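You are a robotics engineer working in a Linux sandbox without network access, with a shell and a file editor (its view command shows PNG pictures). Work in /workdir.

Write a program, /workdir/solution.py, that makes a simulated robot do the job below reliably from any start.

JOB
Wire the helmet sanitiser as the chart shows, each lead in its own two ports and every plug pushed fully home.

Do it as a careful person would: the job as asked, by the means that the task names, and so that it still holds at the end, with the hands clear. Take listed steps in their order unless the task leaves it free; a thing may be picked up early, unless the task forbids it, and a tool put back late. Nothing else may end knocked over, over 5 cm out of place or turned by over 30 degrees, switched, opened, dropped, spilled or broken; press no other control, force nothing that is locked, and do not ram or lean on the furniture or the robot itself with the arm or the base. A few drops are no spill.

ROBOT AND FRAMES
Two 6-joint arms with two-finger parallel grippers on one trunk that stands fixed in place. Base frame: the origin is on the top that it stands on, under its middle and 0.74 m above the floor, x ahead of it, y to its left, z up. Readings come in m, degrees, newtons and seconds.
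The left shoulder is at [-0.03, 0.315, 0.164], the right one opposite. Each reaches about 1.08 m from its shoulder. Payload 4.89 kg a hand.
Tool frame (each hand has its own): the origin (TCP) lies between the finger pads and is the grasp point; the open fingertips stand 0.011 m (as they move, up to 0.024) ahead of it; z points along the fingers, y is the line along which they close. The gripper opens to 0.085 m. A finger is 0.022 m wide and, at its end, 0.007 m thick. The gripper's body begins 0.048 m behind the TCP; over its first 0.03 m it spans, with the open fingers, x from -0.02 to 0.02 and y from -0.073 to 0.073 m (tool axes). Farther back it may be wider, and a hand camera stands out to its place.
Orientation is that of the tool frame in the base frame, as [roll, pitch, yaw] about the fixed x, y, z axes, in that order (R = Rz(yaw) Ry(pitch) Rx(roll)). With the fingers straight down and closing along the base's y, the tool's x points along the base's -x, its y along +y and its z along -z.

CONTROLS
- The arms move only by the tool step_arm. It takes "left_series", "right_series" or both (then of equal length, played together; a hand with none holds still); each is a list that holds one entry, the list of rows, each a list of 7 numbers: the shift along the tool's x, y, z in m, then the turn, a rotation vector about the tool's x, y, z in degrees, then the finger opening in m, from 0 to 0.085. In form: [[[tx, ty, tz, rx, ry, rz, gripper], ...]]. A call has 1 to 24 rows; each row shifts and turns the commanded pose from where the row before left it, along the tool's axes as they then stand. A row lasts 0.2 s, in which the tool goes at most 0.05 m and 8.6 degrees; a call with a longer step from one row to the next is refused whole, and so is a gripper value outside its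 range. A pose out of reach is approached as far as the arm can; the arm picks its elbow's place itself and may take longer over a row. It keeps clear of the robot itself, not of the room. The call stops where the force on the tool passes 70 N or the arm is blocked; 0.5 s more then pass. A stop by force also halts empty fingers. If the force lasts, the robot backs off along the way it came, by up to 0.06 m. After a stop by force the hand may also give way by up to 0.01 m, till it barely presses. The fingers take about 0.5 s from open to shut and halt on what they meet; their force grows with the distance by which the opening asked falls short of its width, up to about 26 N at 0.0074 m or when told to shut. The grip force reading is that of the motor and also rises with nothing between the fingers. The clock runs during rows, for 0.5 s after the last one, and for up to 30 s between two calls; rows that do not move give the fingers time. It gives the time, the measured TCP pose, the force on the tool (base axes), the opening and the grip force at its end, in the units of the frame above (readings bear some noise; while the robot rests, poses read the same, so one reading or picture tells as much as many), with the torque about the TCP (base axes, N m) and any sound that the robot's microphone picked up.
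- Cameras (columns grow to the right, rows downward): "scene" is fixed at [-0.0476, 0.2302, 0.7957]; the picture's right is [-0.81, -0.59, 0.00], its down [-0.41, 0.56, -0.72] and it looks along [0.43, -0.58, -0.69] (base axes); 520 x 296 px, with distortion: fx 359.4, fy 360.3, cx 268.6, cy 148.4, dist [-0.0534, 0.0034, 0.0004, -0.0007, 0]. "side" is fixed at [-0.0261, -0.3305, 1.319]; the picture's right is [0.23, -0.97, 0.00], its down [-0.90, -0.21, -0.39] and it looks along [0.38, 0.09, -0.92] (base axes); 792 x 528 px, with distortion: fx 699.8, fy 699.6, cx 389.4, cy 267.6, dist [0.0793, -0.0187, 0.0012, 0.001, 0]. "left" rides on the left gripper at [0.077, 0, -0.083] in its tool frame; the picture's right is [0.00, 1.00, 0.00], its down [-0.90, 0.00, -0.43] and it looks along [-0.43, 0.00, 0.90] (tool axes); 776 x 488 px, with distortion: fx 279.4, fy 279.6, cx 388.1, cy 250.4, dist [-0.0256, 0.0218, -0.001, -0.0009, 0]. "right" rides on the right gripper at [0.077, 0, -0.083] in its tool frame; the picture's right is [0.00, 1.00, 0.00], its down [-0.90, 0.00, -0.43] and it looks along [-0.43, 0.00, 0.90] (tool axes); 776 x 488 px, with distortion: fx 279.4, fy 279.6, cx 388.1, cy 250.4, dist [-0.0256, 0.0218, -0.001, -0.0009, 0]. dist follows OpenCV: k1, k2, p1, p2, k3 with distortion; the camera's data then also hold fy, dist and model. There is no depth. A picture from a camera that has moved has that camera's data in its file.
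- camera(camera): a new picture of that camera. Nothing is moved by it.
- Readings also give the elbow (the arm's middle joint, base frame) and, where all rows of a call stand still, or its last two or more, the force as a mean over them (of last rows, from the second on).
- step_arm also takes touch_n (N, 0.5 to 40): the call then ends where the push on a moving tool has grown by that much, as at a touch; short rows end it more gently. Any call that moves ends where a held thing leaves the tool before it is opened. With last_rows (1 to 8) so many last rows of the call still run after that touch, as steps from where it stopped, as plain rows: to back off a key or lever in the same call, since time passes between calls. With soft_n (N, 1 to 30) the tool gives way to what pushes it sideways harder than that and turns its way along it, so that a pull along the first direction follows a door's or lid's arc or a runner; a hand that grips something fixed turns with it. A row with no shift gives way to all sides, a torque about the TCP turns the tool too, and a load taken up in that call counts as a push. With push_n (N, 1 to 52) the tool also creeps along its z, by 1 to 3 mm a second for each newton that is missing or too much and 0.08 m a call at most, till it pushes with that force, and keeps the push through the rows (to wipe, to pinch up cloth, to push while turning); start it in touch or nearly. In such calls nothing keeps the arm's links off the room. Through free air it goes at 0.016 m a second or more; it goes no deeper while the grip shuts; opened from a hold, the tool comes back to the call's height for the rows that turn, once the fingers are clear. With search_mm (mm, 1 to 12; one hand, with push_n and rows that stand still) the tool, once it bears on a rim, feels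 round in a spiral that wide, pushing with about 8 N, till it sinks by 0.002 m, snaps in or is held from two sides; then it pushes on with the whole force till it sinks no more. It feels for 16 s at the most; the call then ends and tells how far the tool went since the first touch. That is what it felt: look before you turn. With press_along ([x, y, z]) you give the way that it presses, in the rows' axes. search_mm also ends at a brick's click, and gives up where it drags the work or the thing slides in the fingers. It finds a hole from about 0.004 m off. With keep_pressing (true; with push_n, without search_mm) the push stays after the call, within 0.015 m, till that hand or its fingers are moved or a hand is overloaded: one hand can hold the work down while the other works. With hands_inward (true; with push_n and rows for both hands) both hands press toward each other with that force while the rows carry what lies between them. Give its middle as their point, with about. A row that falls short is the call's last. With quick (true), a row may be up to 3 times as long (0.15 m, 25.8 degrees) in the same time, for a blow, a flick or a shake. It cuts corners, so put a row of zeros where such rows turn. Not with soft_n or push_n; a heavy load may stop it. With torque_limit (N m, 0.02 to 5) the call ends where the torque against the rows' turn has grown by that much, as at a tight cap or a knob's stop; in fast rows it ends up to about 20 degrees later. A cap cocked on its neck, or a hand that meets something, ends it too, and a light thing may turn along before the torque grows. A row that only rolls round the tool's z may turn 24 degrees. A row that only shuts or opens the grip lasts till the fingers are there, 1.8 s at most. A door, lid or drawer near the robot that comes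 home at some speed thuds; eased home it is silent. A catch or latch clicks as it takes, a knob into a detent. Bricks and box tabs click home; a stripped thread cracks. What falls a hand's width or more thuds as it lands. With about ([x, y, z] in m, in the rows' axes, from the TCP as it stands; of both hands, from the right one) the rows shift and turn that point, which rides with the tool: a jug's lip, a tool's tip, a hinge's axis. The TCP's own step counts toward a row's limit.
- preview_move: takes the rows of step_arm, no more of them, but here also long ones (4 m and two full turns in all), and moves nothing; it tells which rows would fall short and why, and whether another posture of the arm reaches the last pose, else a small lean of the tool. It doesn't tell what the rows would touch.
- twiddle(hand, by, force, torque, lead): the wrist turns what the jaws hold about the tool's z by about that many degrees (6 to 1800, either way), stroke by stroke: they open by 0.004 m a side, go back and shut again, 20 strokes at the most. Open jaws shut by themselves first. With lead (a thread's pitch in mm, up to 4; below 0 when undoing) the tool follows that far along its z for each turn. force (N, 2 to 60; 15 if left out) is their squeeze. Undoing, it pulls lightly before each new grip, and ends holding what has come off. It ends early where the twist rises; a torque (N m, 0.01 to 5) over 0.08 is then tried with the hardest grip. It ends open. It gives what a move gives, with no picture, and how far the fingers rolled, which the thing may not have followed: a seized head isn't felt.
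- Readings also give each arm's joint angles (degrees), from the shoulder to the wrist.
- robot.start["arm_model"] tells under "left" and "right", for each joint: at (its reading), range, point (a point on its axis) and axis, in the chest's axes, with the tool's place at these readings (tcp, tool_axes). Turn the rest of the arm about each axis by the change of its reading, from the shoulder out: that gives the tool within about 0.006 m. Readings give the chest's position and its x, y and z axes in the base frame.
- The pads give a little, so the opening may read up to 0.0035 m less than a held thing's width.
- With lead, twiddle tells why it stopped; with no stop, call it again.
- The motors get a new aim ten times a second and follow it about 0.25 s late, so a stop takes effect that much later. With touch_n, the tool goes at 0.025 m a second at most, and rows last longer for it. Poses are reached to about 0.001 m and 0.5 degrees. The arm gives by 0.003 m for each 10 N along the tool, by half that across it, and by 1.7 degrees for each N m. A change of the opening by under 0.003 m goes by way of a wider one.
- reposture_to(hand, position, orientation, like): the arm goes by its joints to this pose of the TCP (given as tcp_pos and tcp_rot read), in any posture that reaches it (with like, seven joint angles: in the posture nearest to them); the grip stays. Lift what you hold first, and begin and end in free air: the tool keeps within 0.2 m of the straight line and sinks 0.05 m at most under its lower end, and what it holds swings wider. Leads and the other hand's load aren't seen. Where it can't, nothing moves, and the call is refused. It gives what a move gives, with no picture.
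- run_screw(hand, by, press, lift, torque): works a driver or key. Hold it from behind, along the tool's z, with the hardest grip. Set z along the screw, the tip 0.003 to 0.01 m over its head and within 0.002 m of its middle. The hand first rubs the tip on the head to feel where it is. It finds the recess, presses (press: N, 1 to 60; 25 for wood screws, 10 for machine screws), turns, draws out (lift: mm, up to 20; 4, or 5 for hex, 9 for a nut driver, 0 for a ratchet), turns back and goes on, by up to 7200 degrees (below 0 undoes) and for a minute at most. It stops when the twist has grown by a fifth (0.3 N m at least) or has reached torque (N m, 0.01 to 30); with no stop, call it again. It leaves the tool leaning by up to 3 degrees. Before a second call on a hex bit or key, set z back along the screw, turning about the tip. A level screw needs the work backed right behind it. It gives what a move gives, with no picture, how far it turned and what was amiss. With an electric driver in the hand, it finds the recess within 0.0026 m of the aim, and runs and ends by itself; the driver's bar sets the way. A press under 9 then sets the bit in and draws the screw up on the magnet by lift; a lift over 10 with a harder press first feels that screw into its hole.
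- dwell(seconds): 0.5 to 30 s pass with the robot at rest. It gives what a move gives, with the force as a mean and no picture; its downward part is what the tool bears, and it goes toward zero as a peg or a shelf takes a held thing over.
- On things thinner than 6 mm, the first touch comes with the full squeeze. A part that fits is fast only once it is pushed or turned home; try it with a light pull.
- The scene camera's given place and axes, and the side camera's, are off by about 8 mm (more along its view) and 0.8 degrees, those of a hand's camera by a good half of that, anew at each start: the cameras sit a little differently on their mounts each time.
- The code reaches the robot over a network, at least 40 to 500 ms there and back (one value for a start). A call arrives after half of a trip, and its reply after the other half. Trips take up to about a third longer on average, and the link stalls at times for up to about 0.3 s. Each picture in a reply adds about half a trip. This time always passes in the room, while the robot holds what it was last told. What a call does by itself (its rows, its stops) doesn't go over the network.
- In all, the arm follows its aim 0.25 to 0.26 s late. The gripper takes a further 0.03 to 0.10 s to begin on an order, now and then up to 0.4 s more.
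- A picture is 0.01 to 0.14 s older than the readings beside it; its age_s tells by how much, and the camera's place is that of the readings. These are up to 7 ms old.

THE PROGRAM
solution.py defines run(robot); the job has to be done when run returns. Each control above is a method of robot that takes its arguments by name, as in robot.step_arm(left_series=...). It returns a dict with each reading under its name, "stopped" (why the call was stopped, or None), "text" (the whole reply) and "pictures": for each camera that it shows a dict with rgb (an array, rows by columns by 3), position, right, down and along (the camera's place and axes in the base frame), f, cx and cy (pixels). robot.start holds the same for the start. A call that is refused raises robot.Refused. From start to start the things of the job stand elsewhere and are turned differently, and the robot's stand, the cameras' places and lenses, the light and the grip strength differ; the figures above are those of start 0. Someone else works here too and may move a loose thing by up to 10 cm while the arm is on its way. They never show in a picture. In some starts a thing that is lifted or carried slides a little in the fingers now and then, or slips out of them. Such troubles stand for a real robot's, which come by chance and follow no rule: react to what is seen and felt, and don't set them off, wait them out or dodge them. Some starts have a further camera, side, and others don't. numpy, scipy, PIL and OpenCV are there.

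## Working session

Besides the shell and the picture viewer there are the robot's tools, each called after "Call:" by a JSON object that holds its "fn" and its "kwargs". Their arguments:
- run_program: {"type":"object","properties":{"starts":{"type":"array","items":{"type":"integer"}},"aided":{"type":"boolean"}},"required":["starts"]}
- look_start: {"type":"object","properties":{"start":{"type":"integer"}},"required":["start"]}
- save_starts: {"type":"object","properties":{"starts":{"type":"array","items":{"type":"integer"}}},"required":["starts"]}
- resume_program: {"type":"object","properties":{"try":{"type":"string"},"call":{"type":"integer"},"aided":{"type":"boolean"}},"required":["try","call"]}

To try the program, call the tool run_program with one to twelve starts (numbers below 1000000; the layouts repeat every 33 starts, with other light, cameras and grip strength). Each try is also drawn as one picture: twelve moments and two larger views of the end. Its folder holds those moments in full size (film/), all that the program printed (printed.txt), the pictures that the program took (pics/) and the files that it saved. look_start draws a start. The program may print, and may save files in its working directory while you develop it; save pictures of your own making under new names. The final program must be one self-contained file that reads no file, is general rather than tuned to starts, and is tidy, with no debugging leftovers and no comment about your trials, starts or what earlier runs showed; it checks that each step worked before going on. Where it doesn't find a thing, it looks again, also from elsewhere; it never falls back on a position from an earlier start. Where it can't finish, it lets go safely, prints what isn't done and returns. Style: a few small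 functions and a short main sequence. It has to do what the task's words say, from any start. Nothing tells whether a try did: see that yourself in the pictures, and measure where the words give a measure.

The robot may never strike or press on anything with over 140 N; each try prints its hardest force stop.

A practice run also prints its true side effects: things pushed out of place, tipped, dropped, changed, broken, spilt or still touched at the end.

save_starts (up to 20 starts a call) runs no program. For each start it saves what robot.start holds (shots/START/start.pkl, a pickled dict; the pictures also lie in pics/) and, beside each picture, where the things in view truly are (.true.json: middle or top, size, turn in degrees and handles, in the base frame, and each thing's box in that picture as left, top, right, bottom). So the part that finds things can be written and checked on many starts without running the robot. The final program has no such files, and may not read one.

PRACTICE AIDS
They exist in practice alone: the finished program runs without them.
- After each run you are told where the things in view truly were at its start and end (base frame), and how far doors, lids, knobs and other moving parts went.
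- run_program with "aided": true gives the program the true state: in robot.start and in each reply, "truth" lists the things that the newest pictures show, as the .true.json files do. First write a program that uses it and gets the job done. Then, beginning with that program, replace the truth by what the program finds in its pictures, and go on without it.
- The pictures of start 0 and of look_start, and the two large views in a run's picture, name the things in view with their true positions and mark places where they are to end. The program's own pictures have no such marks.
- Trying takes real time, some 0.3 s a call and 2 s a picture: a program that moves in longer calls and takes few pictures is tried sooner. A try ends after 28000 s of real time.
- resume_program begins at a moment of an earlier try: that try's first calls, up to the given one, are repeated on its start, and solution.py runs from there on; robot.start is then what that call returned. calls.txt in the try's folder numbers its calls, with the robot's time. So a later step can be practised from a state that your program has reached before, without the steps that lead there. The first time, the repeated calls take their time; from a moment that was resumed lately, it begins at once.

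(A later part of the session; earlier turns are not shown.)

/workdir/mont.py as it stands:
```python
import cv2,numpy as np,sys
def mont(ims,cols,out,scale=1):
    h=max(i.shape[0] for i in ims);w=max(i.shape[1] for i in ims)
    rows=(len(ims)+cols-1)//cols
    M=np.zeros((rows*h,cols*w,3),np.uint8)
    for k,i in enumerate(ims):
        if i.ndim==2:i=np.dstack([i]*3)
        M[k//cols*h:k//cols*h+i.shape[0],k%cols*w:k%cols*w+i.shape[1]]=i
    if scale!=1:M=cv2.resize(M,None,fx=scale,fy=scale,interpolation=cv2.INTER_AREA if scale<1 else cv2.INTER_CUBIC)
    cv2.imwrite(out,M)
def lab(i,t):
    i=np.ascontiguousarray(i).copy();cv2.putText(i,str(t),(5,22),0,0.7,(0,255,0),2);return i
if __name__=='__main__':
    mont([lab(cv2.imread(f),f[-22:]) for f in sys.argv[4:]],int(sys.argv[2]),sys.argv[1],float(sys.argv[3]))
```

View /workdir/v/a.png

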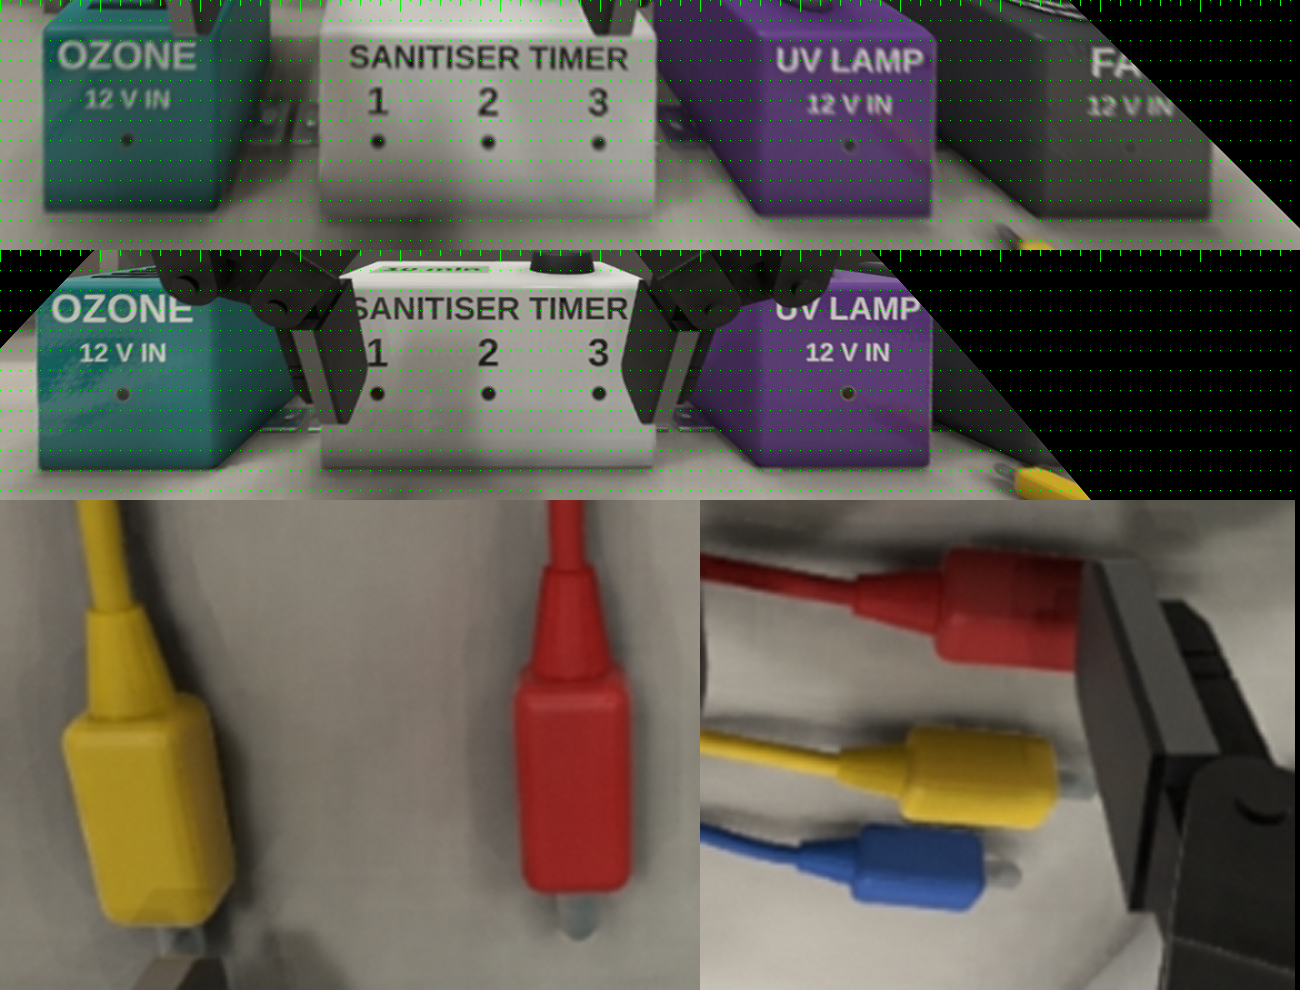

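```bash
cd /workdir; cat > base1.py <<'E'
import numpy as np, cv2, pickle, time
from scipy.spatial.transform import Rotation as Rot
np.set_printoptions(precision=1,suppress=True,linewidth=200)
def tool(yaw=0,tilt=0,roll=0):
    return Rot.from_euler('z',yaw,degrees=True).as_matrix()@Rot.from_euler('x',roll,degrees=True).as_matrix()@Rot.from_euler('y',-tilt,degrees=True).as_matrix()@np.diag([-1.,1,-1])
LOG=[]
class Arm:
    def __init__(s,robot,name):
        s.robot=robot;s.name=name;s.take(robot.start);s.grip=min(0.085,s.r[name+'_opening']);s.sync()
    def sync(s): s.cp,s.cR=s.p.copy(),s.R.copy()
    def take(s,r):
        s.r=r;s.p=np.array(r[s.name+'_tcp_pos']);s.R=Rot.from_euler('xyz',r[s.name+'_tcp_rot'],degrees=True).as_matrix()
        s.f=np.array(r[s.name+'_force'])
    def step(s,rows,**k):
        t=time.time()
        r=s.robot.step_arm(**{s.name+'_series':[[[float(x) for x in w] for w in rows]]},**k);s.take(r)
        for w in rows:
            s.cp=s.cp+s.cR@w[:3];s.cR=s.cR@Rot.from_rotvec(w[3:6],degrees=True).as_matrix()
        print(s.name[0],len(rows),k or '',r['clock'],'p',s.p*1000,'e',(s.p-s.cp)*1000,Rot.from_matrix(s.R@s.cR.T).as_rotvec(degrees=True),'f',s.f,r[s.name+'_torque'],'o',r[s.name+'_opening'],r[s.name+'_finger_force'],r['stopped'] or '',{a:b for a,b in r.items() if not a.startswith(('left_','right_','chest')) and 'allow' not in a and a not in('text','pictures','truth','clock','stopped')} or '')
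        return r
    def wait(s,n=2,grip=None,**k):
        if grip is not None:s.grip=grip
        return s.step([[0]*6+[s.grip]]*n,**k)
    def go(s,p,R=None,grip=None,v=0.04,w=8,still=0,**k):
        if R is None:R=s.cR
        if grip is not None:s.grip=grip
        d=np.array(p)-s.cp;rv=Rot.from_matrix(s.cR.T@R).as_rotvec(degrees=True)
        n=int(max(1,np.ceil(np.linalg.norm(d)/v),np.ceil(np.linalg.norm(rv)/w)))
        rows=[[*((s.cR@Rot.from_rotvec(rv*i/n,degrees=True).as_matrix()).T@d/n),*(rv/n),s.grip] for i in range(n)]+[[0]*6+[s.grip]]*still
        for i in range(0,len(rows),24):
            r=s.step(rows[i:i+24],**k)
            if r['stopped']:break
        return r
    def look(s,tag='',show=None):
        r=s.robot.camera(camera=s.name);p=r['pictures'][s.name]
        LOG.append(dict(tag=tag,hand=s.name,pic=p,p=s.p,R=s.R,truth=r.get('truth'),q=s.r[s.name+'_joint angles'],o=s.r[s.name+'_opening']))
        pickle.dump(LOG,open('log.pkl','wb'))
        print('  look',len(LOG)-1,'bias',(p['position']-s.p-s.R@[.077,0,-.083])*1000,[(t['centre'],t['yaw'],t['tilt']) for t in r.get('truth',[]) if t['name']==show])
        return r
E
cat base1.py > solution.py; cat >> solution.py <<'E'
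def run(robot):
    L=Arm(robot,'left')
    T=tool(0,8)
    G=lambda p:np.array(p)-T[:,2]*0.018
    L.go(G([0.38,-0.15,0.06]),T,grip=0.03);L.wait(1);L.wait(3);L.wait(3)
    for d in ([0,1,0],[0,1,0],[0,-.5,0],[0,-.5,0],[0,-.5,0],[0,0,.5],[0,0,.5],[0,0,.5],[0,0,-.5],[0,0,-.5],[1,0,0],[-1,0,0]):
        L.go(L.cp+np.array(d)/1000,still=1)
    L.go(G([0.38,-0.15,0.015]),T,grip=0.014,still=1);L.look()
    L.go(G([0.38,-0.15,0.0]),T,v=0.001,touch_n=4);L.look();L.wait(2)
    L.sync()
    L.go(G([0.38,-0.15,0.05]),T,grip=0.03)
    L.go(G([0.368,-0.013,0.05]),T,grip=0.03,still=1);L.look()
    L.go(G([0.368,-0.0125,0.009]),T,v=0.015,still=1);L.look()
    L.wait(2,0);L.look('',"red plug")
    L.go(G([0.368,-0.013,0.04]),T,v=0.015,still=2);L.look('',"red plug")
    L.go(G([0.40,-0.088,0.0395]),T,v=0.015,still=2);L.look('',"red plug")
    for x in np.arange(0.409,0.4275,0.001):
        L.go(G([x,-0.088,0.0395]),still=2)
        if abs(x-0.411)<1e-5 or abs(x-.416)<1e-5:L.look('',"red plug")
        if L.f[0]<-12:break
    L.look('',"red plug")
E
```

```text
(no output)
```

Call:
{"fn": "run_program", "kwargs": {"starts": [0], "aided": true}}

```text
start 0: the program ran to its end; ended at 44 s after 46 calls; force stops 0; side effects: san red lead a is still touched; picture: runs/004_start0/film.png
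truly, at the start (base frame, m): red lead middle [0.251, -0.245, 0.003]; red plug middle [0.372, -0.013, 0.007], turned 91.0 degrees; red plug middle [0.38, -0.473, 0.007], turned 91.0 degrees; yellow lead middle [0.298, -0.233, 0.003]; yellow plug middle [0.376, -0.066, 0.007], turned 90.0 degrees; yellow plug middle [0.41, -0.393, 0.007], turned 93.0 degrees; blue lead middle [0.297, -0.204, 0.005]; blue plug middle [0.373, -0.109, 0.007], turned 86.0 degrees; blue plug middle [0.364, -0.305, 0.007], turned 89.0 degrees; wiring chart middle [0.642, -0.202, 0.303], turned -91.0 degrees; worn pad middle [0.355, 0.152, 0.021], turned -90.0 degrees; pad board middle [0.355, 0.152, 0.004], turned -90.0 degrees; polisher leaflet middle [0.641, 0.25, 0.303], turned -90.0 degrees; spindle thumb nut middle [0.38, 0.3, 0.109], turned -90.0 degrees; clamp flange middle [0.38, 0.3, 0.097], turned -90.0 degrees; new pad middle [0.38, 0.3, 0.081], turned -90.0 degrees
truly, at the end (base frame, m): red lead middle [0.261, -0.26, 0.007]; red plug middle [0.421, -0.089, 0.04], turned 89.0 degrees; red plug middle [0.38, -0.473, 0.007], turned 91.0 degrees; yellow lead middle [0.298, -0.233, 0.003]; yellow plug middle [0.376, -0.066, 0.007], turned 90.0 degrees; yellow plug middle [0.41, -0.393, 0.007], turned 93.0 degrees; blue lead middle [0.297, -0.204, 0.005]; blue plug middle [0.373, -0.109, 0.007], turned 86.0 degrees; blue plug middle [0.364, -0.305, 0.007], turned 89.0 degrees; worn pad middle [0.355, 0.152, 0.021], turned -90.0 degrees; pad board middle [0.355, 0.152, 0.004], turned -90.0 degrees; wiring chart middle [0.642, -0.202, 0.303], turned -91.0 degrees; new pad middle [0.38, 0.3, 0.081], turned -90.0 degrees; spindle polisher middle [0.38, 0.3, 0.058], turned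 -90.0 degrees; clamp flange middle [0.38, 0.3, 0.097], turned -90.0 degrees; spindle thumb nut middle [0.38, 0.3, 0.109], turned -90.0 degrees
2] []
l 4  25.5 p [363.6 -12.5  26.7] e [-1.9  0.  -0.1] [ 0.1 -0.  -0.2] f [-0.6  0.1  0.1] [-0.02, 0.02, 0.01] o 0.03 0.0  
  look 3 bias [-0.6 -1.  -1.3] []
l 2  26.7 p [363.6 -12.5  26.6] e [-1.9  0.  -0.2] [ 0.1 -0.  -0.2] f [ 0.7 -1.1  0.4] [0.03, 0.03, 0.0] o 0.0142 25.5  
  look 4 bias [-0.5 -0.9 -1.2] [([0.372, -0.013, 0.007], 90.0, 90), ([0.38, -0.473, 0.007], 91.0, 90)]
l 5  28.4 p [363.8 -13.   59.2] e [-1.7  0.   1.4] [ 0.1 -0.  -0.2] f [ 0.9  0.3 -0.7] [-0.01, 0.01, 0.01] o 0.0142 25.8  
  look 5 bias [-0.4 -0.8 -1.1] [([0.372, -0.013, 0.04], 90.0, 90), ([0.38, -0.473, 0.007], 91.0, 90)]
l 8  30.7 p [396.8 -87.8  58. ] e [-0.7  0.2  0.7] [ 0.1 -0.  -0.2] f [-0.4  0.2 -0.5] [0.0, 0.0, 0.04] o 0.0142 25.9  
  look 6 bias [-0.4 -0.6 -0.9] [([0.406, -0.088, 0.039], 90.0, 91), ([0.38, -0.473, 0.007], 91.0, 90)]
l 3  32.0 p [405.  -85.9  58.4] e [-1.5  2.1  1.1] [ 0.1 -0.  -0.3] f [ 0.1 -0.1 -0.1] [0.0, -0.04, 0.04] o 0.0142 26.0  
l 3  33.2 p [405.5 -86.6  58.3] e [-2.   1.4  1. ] [ 0.1 -0.  -0.2] f [-0.5  0.5 -0.5] [-0.01, 0.02, 0.02] o 0.0142 25.5  
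l 3  34.3 p [407.  -87.   58.1] e [-1.5  1.   0.8] [ 0.1 -0.  -0.3] f [-0.8 -0.2  0.5] [0.01, 0.05, 0.02] o 0.0142 25.8  
  look 7 bias [-0.5 -0.7 -1.1] [([0.416, -0.087, 0.039], 90.0, 91), ([0.38, -0.473, 0.007], 91.0, 90)]
l 3  35.6 p [407.2 -87.5  58.3] e [-2.3  0.5  1. ] [ 0.   0.1 -0.3] f [-4.  -0.7  0.2] [-0.02, 0.05, -0.02] o 0.0142 26.0  
l 3  36.8 p [408.8 -89.2  59.1] e [-1.7 -1.2  1.8] [-0.2  0.1 -0.5] f [-3.7 -4.8  0.1] [-0.11, 0.07, -0.18] o 0.0142 26.1  
l 3  38.0 p [409.5 -89.3  59.2] e [-2.  -1.3  1.9] [-0.3  0.1 -0.6] f [-5.  -5.   2.5] [-0.06, 0.05, -0.13] o 0.0142 26.3  
l 3  39.1 p [410.2 -89.3  59.1] e [-2.3 -1.3  1.8] [-0.2  0.1 -0.4] f [-5.1 -3.6  1.7] [-0.06, 0.03, -0.1] o 0.0142 25.7  
l 3  40.3 p [410.6 -89.2  59.1] e [-2.9 -1.2  1.8] [-0.2  0.2 -0.5] f [-7.6 -3.8  1.9] [-0.07, 0.08, -0.14] o 0.0142 25.4  
  look 8 bias [-0.6 -0.9 -1.1] [([0.419, -0.089, 0.039], 89.0, 91), ([0.38, -0.473, 0.007], 91.0, 90)]
l 3  41.6 p [410.9 -89.2  59.1] e [-3.6 -1.2  1.8] [-0.2  0.2 -0.5] f [-6.9 -5.7  2.5] [-0.09, 0.08, -0.16] o 0.0142 26.2  
l 3  42.8 p [411.8 -89.2  59.2] e [-3.7 -1.2  1.9] [-0.2  0.3 -0.5] f [-9.4 -3.3  2.3] [-0.08, 0.07, -0.14] o 0.0142 25.8  
l 3  43.9 p [412.2 -89.2  59.2] e [-4.3 -1.2  1.9] [-0.2  0.4 -0.5] f [-12.1  -4.5   2.7] [-0.11, 0.1, -0.15] o 0.0142 26.3  
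  look 9 bias [-0.8 -1.1 -1.2] [([0.421, -0.089, 0.04], 89.0, 91), ([0.38, -0.473, 0.007], 91.0, 90)]
```

```bash
cd /workdir; head -27 runs/004_start0/printed.txt | cut -c1-300; cat > crop.py <<'E'
import sys,pickle
from mont import *
L=pickle.load(open(sys.argv[1]+'/log.pkl','rb'))
x0,y0,x1,y1=eval(sys.argv[2]);sc=float(sys.argv[3])
idx=eval(sys.argv[5]) if len(sys.argv)>5 else range(len(L))
mont([lab(cv2.resize(L[i]['pic']['rgb'][y0:y1,x0:x1,::-1],None,fx=sc,fy=sc,interpolation=cv2.INTER_CUBIC),i) for i in idx],int(sys.argv[4]),'v/a.png')
E
python3 crop.py runs/004_start0 310,200,460,400 2.5 4 'range(2,10)'; tail -3 runs/004_start0/calls.txt
```

```text
l 7  2.0 p [ 378.9 -151.9   78.4] e [ 1.4 -1.9  0.6] [ 0.1 -0.1  0.3] f [-0.2 -0.5 -0.5] [0.01, 0.02, 0.01] o 0.0299 0.0  
l 1  2.8 p [ 378.9 -151.8   78.7] e [ 1.4 -1.8  0.9] [-0.1 -0.1  0.3] f [ 0.7 -0.2  0. ] [0.01, 0.0, 0.02] o 0.0299 0.2  
l 3  3.9 p [ 378.8 -151.8   78.7] e [ 1.3 -1.8  0.9] [-0.1 -0.1  0.3] f [ 0.6 -0.2  0.5] [0.0, 0.0, 0.0] o 0.0299 0.0  
l 3  5.1 p [ 378.8 -151.8   78.7] e [ 1.3 -1.8  0.9] [-0.1 -0.1  0.3] f [-0.8  0.6 -0.1] [-0.02, -0.02, -0.02] o 0.0299 0.0  
l 2  6.1 p [ 379.1 -149.5   78.3] e [ 1.6 -0.5  0.5] [-0.1 -0.1  0.3] f [-1.  -0.8 -0.5] [0.0, 0.0, -0.03] o 0.0299 0.2  
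l 2  7.0 p [ 378.7 -148.9   78. ] e [ 1.2 -0.9  0.2] [-0.1 -0.1  0.3] f [-0.3  0.6  0.5] [0.0, 0.0, -0.03] o 0.0299 0.1  
l 2  8.0 p [ 378.6 -148.9   78. ] e [ 1.1 -0.4  0.2] [-0.1 -0.1  0.2] f [-0.5 -1.2  0.1] [-0.02, 0.02, 0.02] o 0.0299 0.1  
l 2  9.0 p [ 378.6 -148.9   78. ] e [1.1 0.1 0.2] [-0.1 -0.1  0.2] f [0.2 0.5 0. ] [-0.03, 0.0, 0.02] o 0.0299 0.1  
l 2  10.0 p [ 377.7 -149.4   78. ] e [0.2 0.1 0.2] [-0.1 -0.1  0.2] f [ 0.7 -0.2  0.2] [-0.01, 0.0, 0.0] o 0.0299 0.0  
l 2  10.9 p [ 377.7 -149.4   78.1] e [ 0.2  0.1 -0.2] [-0.1 -0.1  0.2] f [ 0.1  0.2 -0.1] [-0.01, -0.02, 0.0] o 0.0299 0.2  
l 2  11.9 p [ 376.9 -150.1   79.1] e [-0.6 -0.6  0.3] [-0.1 -0.1  0.2] f [-0.1 -0.1  0.1] [0.03, -0.05, 0.0] o 0.0299 0.0  
l 2  12.9 p [ 376.9 -150.1   79. ] e [-0.6 -0.6 -0.3] [-0.1 -0.1  0.2] f [ 0.3 -0.4  0.1] [-0.01, -0.01, -0.02] o 0.0299 0.0  
l 2  13.9 p [ 377.7 -149.4   78.9] e [0.2 0.1 0.1] [-0.1 -0.1  0.3] f [ 0.4 -0.3 -0.3] [0.02, -0.01, 0.0] o 0.0299 0.0  
l 2  14.8 p [ 377.  -150.    78.9] e [-0.5 -0.5  0.6] [-0.1 -0.1  0.2] f [-0.2  1.2  0.8] [0.01, 0.01, -0.01] o 0.0299 0.0  
l 2  15.8 p [ 378.6 -150.2   77.9] e [ 0.1 -0.7 -0.4] [-0.1 -0.1  0.3] f [-0.3 -0.1  0.3] [0.0, 0.03, -0.03] o 0.0299 0.1  
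l 2  16.8 p [ 378.6 -150.2   77.9] e [ 1.1 -0.7 -0.4] [-0.1 -0.1  0.2] f [-0.5 -0.6  0.4] [-0.01, -0.01, 0.0] o 0.0299 0.0  
l 3  18.0 p [ 378.1 -151.5   33.5] e [ 0.6 -1.5  0.7] [-0.1 -0.1  0.2] f [ 0.7 -0.4 -1. ] [0.0, 0.02, 0.04] o 0.0141 0.0  
  look 0 bias [-0.8 -1.1 -1.1] []
l 15 {'touch_n': 4} 20.4 p [ 378.4 -150.4   25.7] e [ 0.9 -0.4  7.9] [-0.1 -0.1  0.2] f [-0.6  0.1  0.7] [-0.02, -0.01, 0.04] o 0.0141 0.0 stopped in row 9 (left hand): the force on the tool changed by as much as was asked; the commanded pose now lies on the row's line, as far along as the tool got 
  look 1 bias [-0.7 -1.  -1.3] []
l 2  21.4 p [ 378.4 -150.4   25.7] e [ 0.9 -0.4  7.9] [-0.1 -0.1  0.2] f [-0.7  0.  -0.1] [-0.01, -0.02, 0.01] o 0.0141 0.0  
l 2  22.4 p [ 376.5 -150.1   68.7] e [-1.  -0.1  0.9] [-0.1 -0.1 -0.2] f [ 1.1 -0.5  0.3] [0.03, 0.0, -0.03] o 0.03 0.2  
l 5  24.0 p [366.1 -12.7  63.7] e [ 0.6  0.3 -4.1] [-0.1 -0.1 -0.2] f [ 0.4 -0.1  1. ] [0.04, -0.01, 0.02] o 0.03 0.1  
  look 2 bias [-0.7 -0.9 -1.2] []
l 4  25.5 p [363.6 -12.5  26.7] e [-1.9  0.  -0.1] [ 0.1 -0.  -0.2] f [-0.6  0.1  0.1] [-0.02, 0.02, 0.01] o 0.03 0.0  
  look 3 bias [-0.6 -1.  -1.3] []
l 2  26.7 p [363.6 -12.5  26.6] e [-1.9  0.  -0.2] [ 0.1 -0.  -0.2] f [ 0.7 -1.1  0.4] [0.03, 0.03, 0.0] o 0.0142 25.5  
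44 42.8 s step_arm
45 43.9 s step_arm
46 44.0 s camera
```

View /workdir/v/a.png

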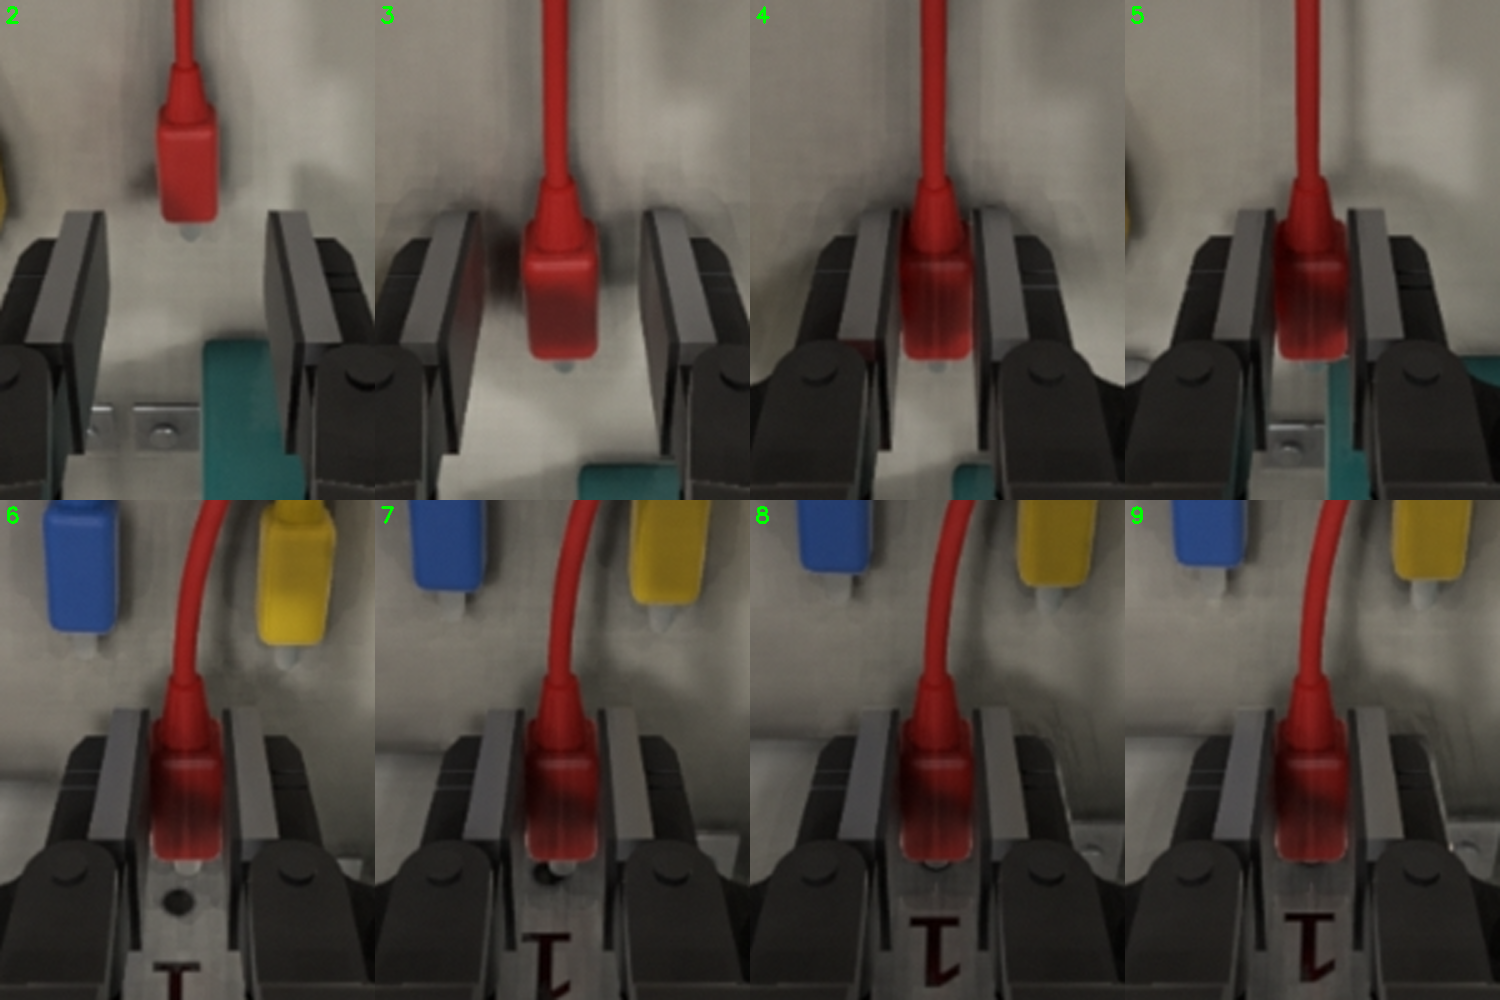

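```bash
cd /workdir; cat base1.py > solution.py; cat >> solution.py <<'E'
def run(robot):
    L=Arm(robot,'left');L.grip=0
    for i in range(16):
        L.go(L.cp+[0.001,0,0],still=2)
        if i%3==2:L.look('',"red plug")
        if L.f[0]<-42:break
    L.look('',"red plug")
    for i in range(20):
        L.go(L.cp-[0.002,0,0],still=2)
        if L.f[0]>4:L.look('',"red plug")
        if L.p[0]<0.40:break
    L.sync()
    L.go([0.404,-0.0895+0.003,0.0592+0.003],still=2);L.look('',"red plug")
    r=L.wait(5,push_n=20,search_mm=6,press_along=list(L.cR.T@[1,0,0]));L.look('',"red plug")
    L.sync();L.wait(2)
    L.wait(2,0.03);L.look('',"red plug")
    L.go(L.cp+[-0.005,0,0.04]);L.look('',"red plug")
    L.go(L.cp+[-0.005,0,0.1]);L.look('',"red plug")
E
```

```text
(no output)
```

Call:
{"fn": "resume_program", "kwargs": {"try": "runs/004_start0", "call": 45, "aided": true}}

```text
start 0: the program ran to its end; ended at 95 s after 51 calls; force stops 0; side effects: none; picture: runs/005_start0/film.png
truly, at the start (base frame, m): red lead middle [0.251, -0.245, 0.003]; red plug middle [0.372, -0.013, 0.007], turned 91.0 degrees; red plug middle [0.38, -0.473, 0.007], turned 91.0 degrees; yellow lead middle [0.298, -0.233, 0.003]; yellow plug middle [0.376, -0.066, 0.007], turned 90.0 degrees; yellow plug middle [0.41, -0.393, 0.007], turned 93.0 degrees; blue lead middle [0.297, -0.204, 0.005]; blue plug middle [0.373, -0.109, 0.007], turned 86.0 degrees; blue plug middle [0.364, -0.305, 0.007], turned 89.0 degrees; wiring chart middle [0.642, -0.202, 0.303], turned -91.0 degrees; worn pad middle [0.355, 0.152, 0.021], turned -90.0 degrees; pad board middle [0.355, 0.152, 0.004], turned -90.0 degrees; polisher leaflet middle [0.641, 0.25, 0.303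], turned -90.0 degrees; spindle thumb nut middle [0.38, 0.3, 0.109], turned -90.0 degrees; clamp flange middle [0.38, 0.3, 0.097], turned -90.0 degrees; new pad middle [0.38, 0.3, 0.081], turned -90.0 degrees
truly, at the end (base frame, m): red lead middle [0.261, -0.263, 0.008]; red plug middle [0.425, -0.09, 0.04], turned 90.0 degrees; red plug middle [0.38, -0.473, 0.007], turned 91.0 degrees; yellow lead middle [0.298, -0.233, 0.003]; yellow plug middle [0.376, -0.066, 0.007], turned 90.0 degrees; yellow plug middle [0.41, -0.393, 0.007], turned 93.0 degrees; blue lead middle [0.297, -0.204, 0.005]; blue plug middle [0.373, -0.109, 0.007], turned 86.0 degrees; blue plug middle [0.364, -0.305, 0.007], turned 89.0 degrees; wiring chart middle [0.642, -0.202, 0.303], turned -91.0 degrees; worn pad middle [0.355, 0.152, 0.021], turned -90.0 degrees; pad board middle [0.355, 0.152, 0.004], turned -90.0 degrees; spindle thumb nut middle [0.38, 0.3, 0.109], turned -90.0 degrees; clamp flange middle [0.38, 0.3, 0.097], turned -90.0 degrees; polisher leaflet middle [0.641, 0.25, 0.303], turned -90.0 degrees; new pad middle [0.38, 0.3, 0.081], turned -90.0 degrees
 59. ] e [ 4.   1.3 -0.4] [ 0.3 -0.4  0.3] f [-0.7  0.5 -0.4] [0.01, 0.02, 0.01] o 0.0143 25.4  
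l 3  76.5 p [410.2 -87.3  58.9] e [ 4.1  2.2 -0.5] [ 0.3 -0.4  0.3] f [ 0.3  0.1 -0.2] [0.03, -0.01, 0.04] o 0.0143 25.8  
l 3  77.7 p [407.9 -86.8  59.9] e [3.8 2.7 0.5] [ 0.3 -0.4  0.3] f [ 0.4  0.6 -0.7] [0.0, -0.03, -0.01] o 0.0143 25.8  
l 3  78.9 p [405.5 -86.6  59.6] e [3.4 2.9 0.2] [ 0.3 -0.4  0.2] f [ 0.   0.1 -0.5] [0.03, 0.01, -0.02] o 0.0143 25.5  
l 3  80.0 p [403.9 -86.7  59.6] e [3.8 2.8 0.2] [ 0.3 -0.4  0.3] f [-0.7  0.  -0.9] [-0.05, 0.0, 0.02] o 0.0143 25.5  
l 3  81.2 p [401.6 -86.8  59.4] e [3.5 2.7 0. ] [ 0.3 -0.4  0.3] f [-0.9  0.5  0.8] [0.0, 0.01, -0.02] o 0.0143 25.5  
l 3  82.4 p [399.4 -87.4  60.3] e [3.3 2.1 0.9] [ 0.3 -0.4  0.3] f [-1.1  0.4 -0.7] [0.0, 0.01, 0.0] o 0.0143 25.7  
l 3  83.5 p [403.9 -86.6  61.8] e [-0.1 -0.1 -0.4] [-0.   0.  -0.1] f [0.6 0.8 0.6] [-0.01, 0.01, 0.0] o 0.0143 25.9  
  look 8 bias [-0.5 -0.9 -1.2] [([0.406, -0.087, 0.043], 90.0, 92), ([0.38, -0.473, 0.007], 91.0, 90)]
l 5 {'push_n': 20, 'search_mm': 6, 'press_along': [np.float64(-0.9902620356896162), np.float64(0.0032477448176299593), np.float64(0.1391781334314291)]} 89.9 p [424.3 -89.5  59.1] e [20.3 -3.  -3.1] [-1.1  3.9  0.1] f [-1.1  0.4  0.2] [-0.05, -0.01, -0.06] o 0.0143 25.8 stopped in row 5 (left hand): it sank and bears again, or is held from two sides; the commanded pose is now the measured one {'the left tool went since the first touch': [0.0105, -0.0025, -0.0026], 'heard': 'snap', 'stopped in row 5 (left hand)': 'it sank and bears again, or is held from two sides; the commanded pose is now the measured one'}
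  look 9 bias [-0.5 -0.4 -1.1] [([0.425, -0.09, 0.04], 90.0, 89), ([0.38, -0.473, 0.007], 91.0, 90)]
l 2  91.0 p [424.3 -89.5  59.1] e [0. 0. 0.] [0. 0. 0.] f [ 0.7 -1.3 -0.5] [-0.03, -0.01, 0.0] o 0.0143 25.4  
l 2  92.2 p [424.3 -89.5  59.1] e [0. 0. 0.] [0. 0. 0.] f [1.3 0.5 0.2] [0.01, -0.01, 0.01] o 0.03 0.1  
  look 10 bias [-0.5 -0.5 -1.1] [([0.425, -0.09, 0.04], 90.0, 89), ([0.38, -0.473, 0.007], 91.0, 90)]
l 2  93.3 p [419.6 -90.3 100.1] e [ 0.3 -0.8  1. ] [0. 0. 0.] f [ 0.1 -0.5  0.2] [0.02, 0.02, 0.02] o 0.03 0.0  
  look 11 bias [-0.6 -0.8 -1.3] [([0.425, -0.09, 0.04], 90.0, 89), ([0.38, -0.473, 0.007], 91.0, 90)]
l 3  94.7 p [412.6 -88.9 198.9] e [-1.7  0.6 -0.2] [0. 0. 0.] f [-0.4  0.1 -1.4] [0.04, 0.05, 0.0] o 0.03 0.0  
  look 12 bias [-0.4 -0.8 -1.2] [([0.425, -0.09, 0.04], 90.0, 89), ([0.38, -0.473, 0.007], 91.0, 90)]
```

```bash
cd /workdir; head -36 runs/005_start0/printed.txt | cut -c1-180;python3 crop.py runs/005_start0 310,200,460,400 2 4 '[0,2,5,6,8,9,10,11]'
```

```text
l 3  45.1 p [414.7 -89.4  59.4] e [1.6 0.1 0. ] [-0.  -0.1  0. ] f [-7.9 -3.2  2.7] [-0.11, 0.07, -0.14] o 0.0143 26.0  
l 3  46.3 p [415.6 -89.3  59.3] e [ 1.5  0.2 -0.1] [0. 0. 0.] f [-9.1 -5.6  0.9] [-0.06, 0.14, -0.12] o 0.0143 25.5  {'heard': 'snap'}
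l 3  47.5 p [416.4 -89.3  59.4] e [1.3 0.2 0. ] [ 0.   0.1 -0. ] f [-9.7 -4.2  0.8] [-0.12, 0.17, -0.13] o 0.0143 25.8  
  look 0 bias [-0.9 -1.1 -1.2] [([0.425, -0.09, 0.04], 89.0, 91), ([0.38, -0.473, 0.007], 91.0, 90)]
l 3  48.7 p [416.5 -89.5  59.4] e [0.4 0.  0. ] [0.1 0.3 0.1] f [-13.5  -2.3   2.4] [-0.05, 0.22, -0.09] o 0.0143 25.9  
l 3  49.9 p [416.6 -89.4  59.5] e [-0.5  0.1  0.1] [0.1 0.4 0.1] f [-15.8  -4.5   2.3] [-0.07, 0.3, -0.08] o 0.0143 26.3  
l 3  51.1 p [416.6 -89.3  59.6] e [-1.5  0.2  0.2] [ 0.   0.6 -0. ] f [-17.9  -5.6   2.2] [-0.11, 0.36, -0.1] o 0.0143 25.6  
  look 1 bias [-0.8 -0.9 -1.2] [([0.425, -0.09, 0.04], 89.0, 91), ([0.38, -0.473, 0.007], 91.0, 90)]
l 3  52.4 p [416.8 -89.4  59.7] e [-2.3  0.1  0.3] [0.1 0.8 0. ] f [-22.3  -4.7   2.6] [-0.08, 0.42, -0.06] o 0.0143 25.5  
l 3  53.5 p [416.8 -89.4  59.7] e [-3.3  0.1  0.3] [0.  0.8 0. ] f [-22.9  -5.    2.5] [-0.1, 0.41, -0.04] o 0.0143 25.7  
l 3  54.7 p [417.3 -89.5  59.4] e [-3.8  0.   0. ] [0.1 0.9 0.1] f [-23.6  -2.7   5.2] [-0.07, 0.43, -0.04] o 0.0143 25.7  
  look 2 bias [-0.7 -0.8 -1.2] [([0.425, -0.09, 0.04], 90.0, 91), ([0.38, -0.473, 0.007], 91.0, 90)]
l 3  56.0 p [418.  -89.6  59.3] e [-4.1 -0.1 -0.1] [0.1 0.9 0.1] f [-24.8  -3.7   4.7] [-0.06, 0.46, 0.0] o 0.0143 25.9  
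l 3  57.2 p [419.3 -89.6  59.1] e [-3.8 -0.1 -0.3] [0.1 0.9 0.1] f [-25.1  -2.1   5.7] [-0.02, 0.49, 0.02] o 0.0143 25.7  
l 3  58.3 p [420.3 -89.4  58.9] e [-3.8  0.1 -0.5] [0.1 1.  0.1] f [-25.1  -3.2   3.6] [-0.08, 0.49, -0.01] o 0.0143 25.9  
  look 3 bias [-0.7 -1.  -1.2] [([0.425, -0.09, 0.04], 90.0, 90), ([0.38, -0.473, 0.007], 91.0, 90)]
l 3  59.6 p [421.6 -89.6  58.8] e [-3.5 -0.1 -0.6] [0.1 1.  0. ] f [-24.9  -5.5   2.5] [-0.07, 0.52, -0.03] o 0.0143 26.1  
l 3  60.8 p [422.5 -89.5  58.8] e [-3.6  0.  -0.6] [0.1 1.  0. ] f [-25.7  -5.9   1.9] [-0.12, 0.52, 0.02] o 0.0143 26.1  
l 3  62.0 p [422.5 -89.5  58.8] e [-4.6  0.  -0.6] [0.1 1.  0. ] f [-25.2  -4.8   1.4] [-0.09, 0.52, -0.05] o 0.0143 25.8  
  look 4 bias [-0.7 -1.  -1.3] [([0.425, -0.09, 0.04], 90.0, 90), ([0.38, -0.473, 0.007], 91.0, 90)]
l 3  63.3 p [423.1 -89.5  58.8] e [-5.   0.  -0.6] [0.1 1.  0. ] f [-26.5  -5.    2.2] [-0.08, 0.5, 0.01] o 0.0143 25.5  
  look 5 bias [-0.6 -0.8 -1.3] [([0.425, -0.09, 0.04], 90.0, 90), ([0.38, -0.473, 0.007], 91.0, 90)]
l 3  64.5 p [423.1 -89.6  58.8] e [-3.  -0.1 -0.6] [0.1 0.9 0.1] f [-21.6  -4.6   1.2] [-0.14, 0.45, -0.03] o 0.0143 26.3  
l 3  65.7 p [423.  -89.4  58.7] e [-1.1  0.1 -0.7] [-0.1  0.7 -0. ] f [-16.4  -9.   -1. ] [-0.17, 0.39, -0.09] o 0.0143 25.8  
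l 3  66.9 p [422.8 -89.4  58.6] e [ 0.7  0.1 -0.8] [-0.1  0.3  0.1] f [-10.1  -6.4   1.2] [-0.15, 0.27, -0.05] o 0.0143 25.8  
l 3  68.1 p [422.7 -89.5  58.5] e [ 2.6  0.  -0.9] [-0.1  0.   0.1] f [-2.6 -6.6 -2.8] [-0.17, 0.18, -0.08] o 0.0143 25.5  
l 3  69.2 p [422.8 -89.5  58.2] e [ 4.7  0.  -1.2] [-0.2 -0.2  0.1] f [ 2.  -8.3 -3.9] [-0.13, 0.07, -0.15] o 0.0143 25.9  
l 3  70.4 p [422.6 -89.5  58.1] e [ 6.5  0.  -1.3] [-0.1 -0.6  0.1] f [ 8.1 -8.4 -3.2] [-0.12, -0.02, -0.18] o 0.0143 26.5  
  look 6 bias [-0.7 -0.7 -1.1] [([0.425, -0.09, 0.039], 89.0, 92), ([0.38, -0.473, 0.007], 91.0, 90)]
l 3  71.7 p [420.6 -89.4  58.1] e [ 6.5  0.1 -1.3] [-0.1 -0.6  0.1] f [ 9.1 -7.8 -3.9] [-0.13, -0.08, -0.18] o 0.0143 25.7  
  look 7 bias [-0.8 -1.1 -1.2] [([0.423, -0.09, 0.039], 89.0, 92), ([0.38, -0.473, 0.007], 91.0, 90)]
l 3  73.0 p [416.5 -89.3  58.2] e [ 4.4  0.2 -1.2] [-0.  -0.4  0.1] f [ 3.6 -5.9 -2.5] [-0.06, 0.0, -0.17] o 0.0143 26.2  
l 3  74.2 p [414.1 -89.2  58.2] e [ 4.   0.3 -1.2] [ 0.1 -0.3  0.1] f [ 0.9 -3.3 -2.6] [-0.09, 0.04, -0.1] o 0.0143 25.7  {'heard': 'pop'}
l 3  75.3 p [412.1 -88.2  59. ] e [ 4.   1.3 -0.4] [ 0.3 -0.4  0.3] f [-0.7  0.5 -0.4] [0.01, 0.02, 0.01] o 0.0143 25.4  
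l 3  76.5 p [410.2 -87.3  58.9] e [ 4.1  2.2 -0.5] [ 0.3 -0.4  0.3] f [ 0.3  0.1 -0.2] [0.03, -0.01, 0.04] o 0.0143 25.8  
l 3  77.7 p [407.9 -86.8  59.9] e [3.8 2.7 0.5] [ 0.3 -0.4  0.3] f [ 0.4  0.6 -0.7] [0.0, -0.03, -0.01] o 0.0143 25.8  
```

View /workdir/v/a.png

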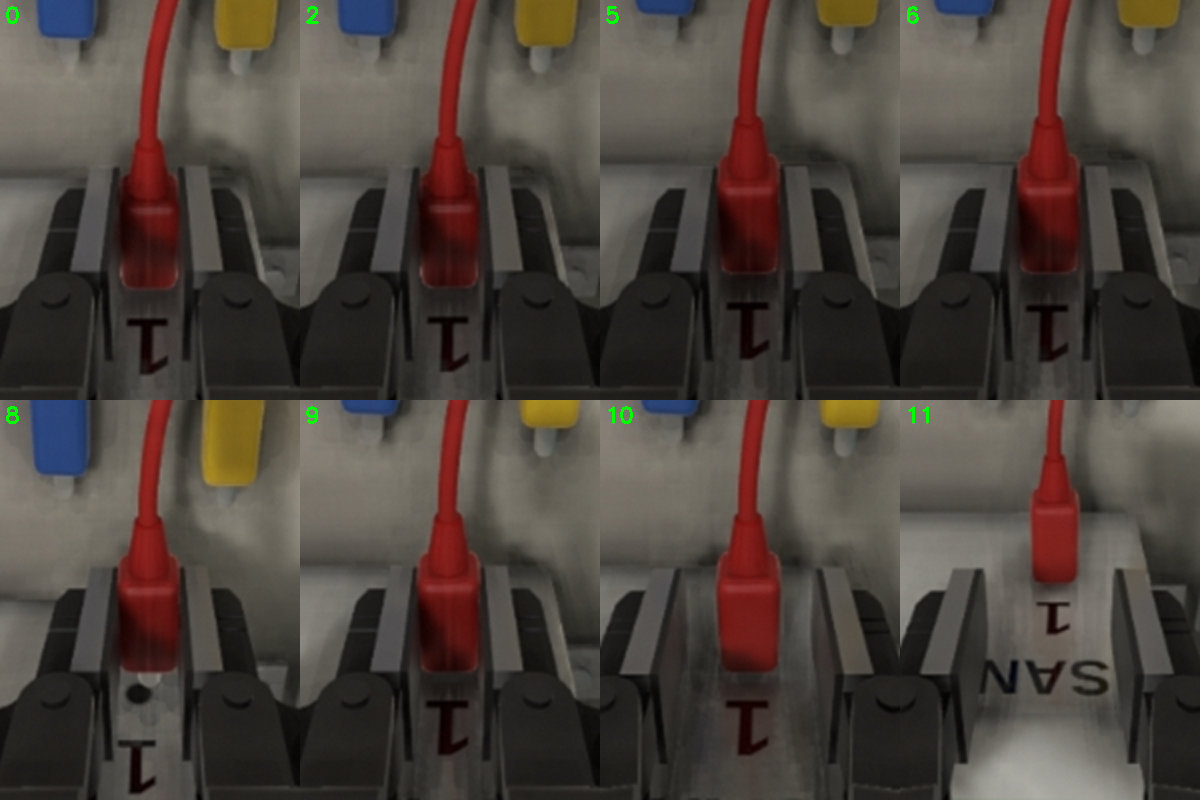

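Call:
{"fn": "save_starts", "kwargs": {"starts": [33,67,1001,2502,31337,77777,123456,400003,654321,999998,888888,250000]}}

```text
shots/33: start.pkl, pics/000_scene.true.json, pics/000_right.true.json, pics/000_left.true.json, pics/000_side.true.json
shots/67: start.pkl, pics/000_scene.true.json, pics/000_right.true.json, pics/000_left.true.json, pics/000_side.true.json
shots/1001: start.pkl, pics/000_scene.true.json, pics/000_right.true.json, pics/000_left.true.json, pics/000_side.true.json
shots/2502: start.pkl, pics/000_scene.true.json, pics/000_right.true.json, pics/000_left.true.json, pics/000_side.true.json
shots/31337: start.pkl, pics/000_scene.true.json, pics/000_right.true.json, pics/000_left.true.json, pics/000_side.true.json
shots/77777: start.pkl, pics/000_scene.true.json, pics/000_right.true.json, pics/000_left.true.json, pics/000_side.true.json
shots/123456: start.pkl, pics/000_scene.true.json, pics/000_right.true.json, pics/000_left.true.json, pics/000_side.true.json
shots/400003: start.pkl, pics/000_scene.true.json, pics/000_right.true.json, pics/000_left.true.json, pics/000_side.true.json
shots/654321: start.pkl, pics/000_scene.true.json, pics/000_right.true.json, pics/000_left.true.json, pics/000_side.true.json
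shots/999998: start.pkl, pics/000_scene.true.json, pics/000_right.true.json, pics/000_left.true.json, pics/000_side.true.json
shots/888888: start.pkl, pics/000_scene.true.json, pics/000_right.true.json, pics/000_left.true.json, pics/000_side.true.json
shots/250000: start.pkl, pics/000_scene.true.json, pics/000_right.true.json, pics/000_left.true.json, pics/000_side.true.json
```

```bash
cd /workdir; cat > col0.py <<'E'
import pickle,glob,json,os,numpy as np,cv2
from mont import *
H=np.zeros((256,180*2));ims=[]
for d in sorted(glob.glob('shots/*'),key=lambda d:int(d[6:])):
    st=pickle.load(open(d+'/start.pkl','rb'))
    o=[]
    for h in ('left','right'):
        rgb=st['pictures'][h]['rgb'].astype(np.float32)
        mx,mn=rgb.max(2),rgb.min(2)
        g=(mx>60)&(mx<245)&(mx-mn<0.35*mx)
        w=np.median(rgb[g]/mx[g][:,None],0);o+=[w.round(2),int(np.median(mx[:250])),round(float((mx>250).mean()),2)]
        hsv=cv2.cvtColor(cv2.GaussianBlur(rgb/w,(0,0),0.7),cv2.COLOR_RGB2HSV)
        k=(hsv[...,2]>40)
        np.add.at(H,((hsv[...,1][k]*255).astype(int),((hsv[...,0][k]+40)%360).astype(int)%360),1)
    if int(d[6:])>32:
        T={t['name']:t['centre'] for f in glob.glob(d+'/pics/*.true.json') for t in json.load(open(f))['things']}
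        p=st['pictures']['left']
        print(d,int(d[6:])%33,*o,p['f'],p['rgb'].shape,list(st['pictures'])[3:],T['wiring chart'],T.get('blue lead'))
        ims.append(lab(st['pictures'].get('side',st['pictures']['scene'])['rgb'][...,::-1],d))
mont(ims,4,'v/b.png',0.55)
I=cv2.resize(np.clip(np.log1p(H)*28,0,255).astype(np.uint8)[::-1],None,fx=3,fy=2,interpolation=0);I=cv2.cvtColor(I,cv2.COLOR_GRAY2BGR)
for h in range(-40,320,20):cv2.putText(I,str(h),((h+40)*3,505),0,0.4,(0,0,255));I[::6,(h+40)*3]=(0,255,0)
for s in range(1,10):I[int(512-s*51.2),::6]=(0,255,0)
cv2.imwrite('v/a.png',I)
E
python3 col0.py
```

```text
shots/33 0 [1.   0.96 0.9 ] 121 0.0 [1.   0.94 0.89] 132 0.0 279.4 (488, 776, 3) ['side'] [0.642, -0.202, 0.303] [0.297, -0.204, 0.005]
shots/67 1 [1.   0.99 0.94] 127 0.0 [1.   1.   0.96] 144 0.0 279.4 (488, 776, 3) ['side'] [0.59, -0.125, 0.303] [0.196, -0.045, 0.004]
shots/1001 11 [1.   0.9  0.78] 126 0.0 [1.   0.99 0.91] 111 0.0 279.4 (488, 776, 3) ['side'] [0.595, -0.134, 0.303] [0.239, -0.113, 0.004]
shots/2502 27 [1.   0.93 0.86] 167 0.01 [1.   0.94 0.88] 150 0.0 279.4 (488, 776, 3) ['side'] [0.641, -0.12, 0.303] [0.312, -0.127, 0.003]
shots/31337 20 [1.   0.95 0.9 ] 140 0.0 [1.   0.94 0.9 ] 160 0.03 279.4 (488, 776, 3) ['side'] [0.591, -0.194, 0.303] [0.196, -0.019, 0.003]
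shots/77777 29 [1.   0.98 0.9 ] 120 0.0 [1.   0.97 0.89] 111 0.0 279.4 (488, 776, 3) ['side'] [0.642, -0.149, 0.303] [0.315, -0.203, 0.003]
shots/123456 3 [0.98 1.   0.97] 155 0.0 [0.99 1.   0.99] 157 0.01 279.4 (488, 776, 3) ['side'] [0.652, -0.215, 0.303] [0.322, -0.276, 0.003]
shots/250000 25 [1.   1.   0.94] 141 0.0 [0.92 0.97 1.  ] 154 0.0 279.4 (488, 776, 3) ['side'] [0.641, -0.12, 0.303] [0.315, -0.191, 0.003]
shots/400003 10 [0.99 1.   0.96] 152 0.0 [1.   0.96 0.92] 118 0.0 279.4 (488, 776, 3) ['side'] [0.603, -0.226, 0.303] [0.208, -0.2, 0.005]
shots/654321 30 [1.   0.91 0.79] 160 0.01 [1.   0.96 0.86] 121 0.0 279.4 (488, 776, 3) ['side'] [0.591, -0.132, 0.303] [0.247, -0.12, 0.005]
shots/888888 0 [1.   0.95 0.87] 177 0.0 [1.   0.94 0.89] 161 0.01 279.4 (488, 776, 3) ['side'] [0.642, -0.202, 0.303] [0.297, -0.204, 0.005]
shots/999998 32 [1.   0.95 0.88] 150 0.0 [0.99 1.   0.97] 146 0.0 279.4 (488, 776, 3) ['side'] [0.541, -0.162, 0.303] [0.21, -0.125, 0.003]
```

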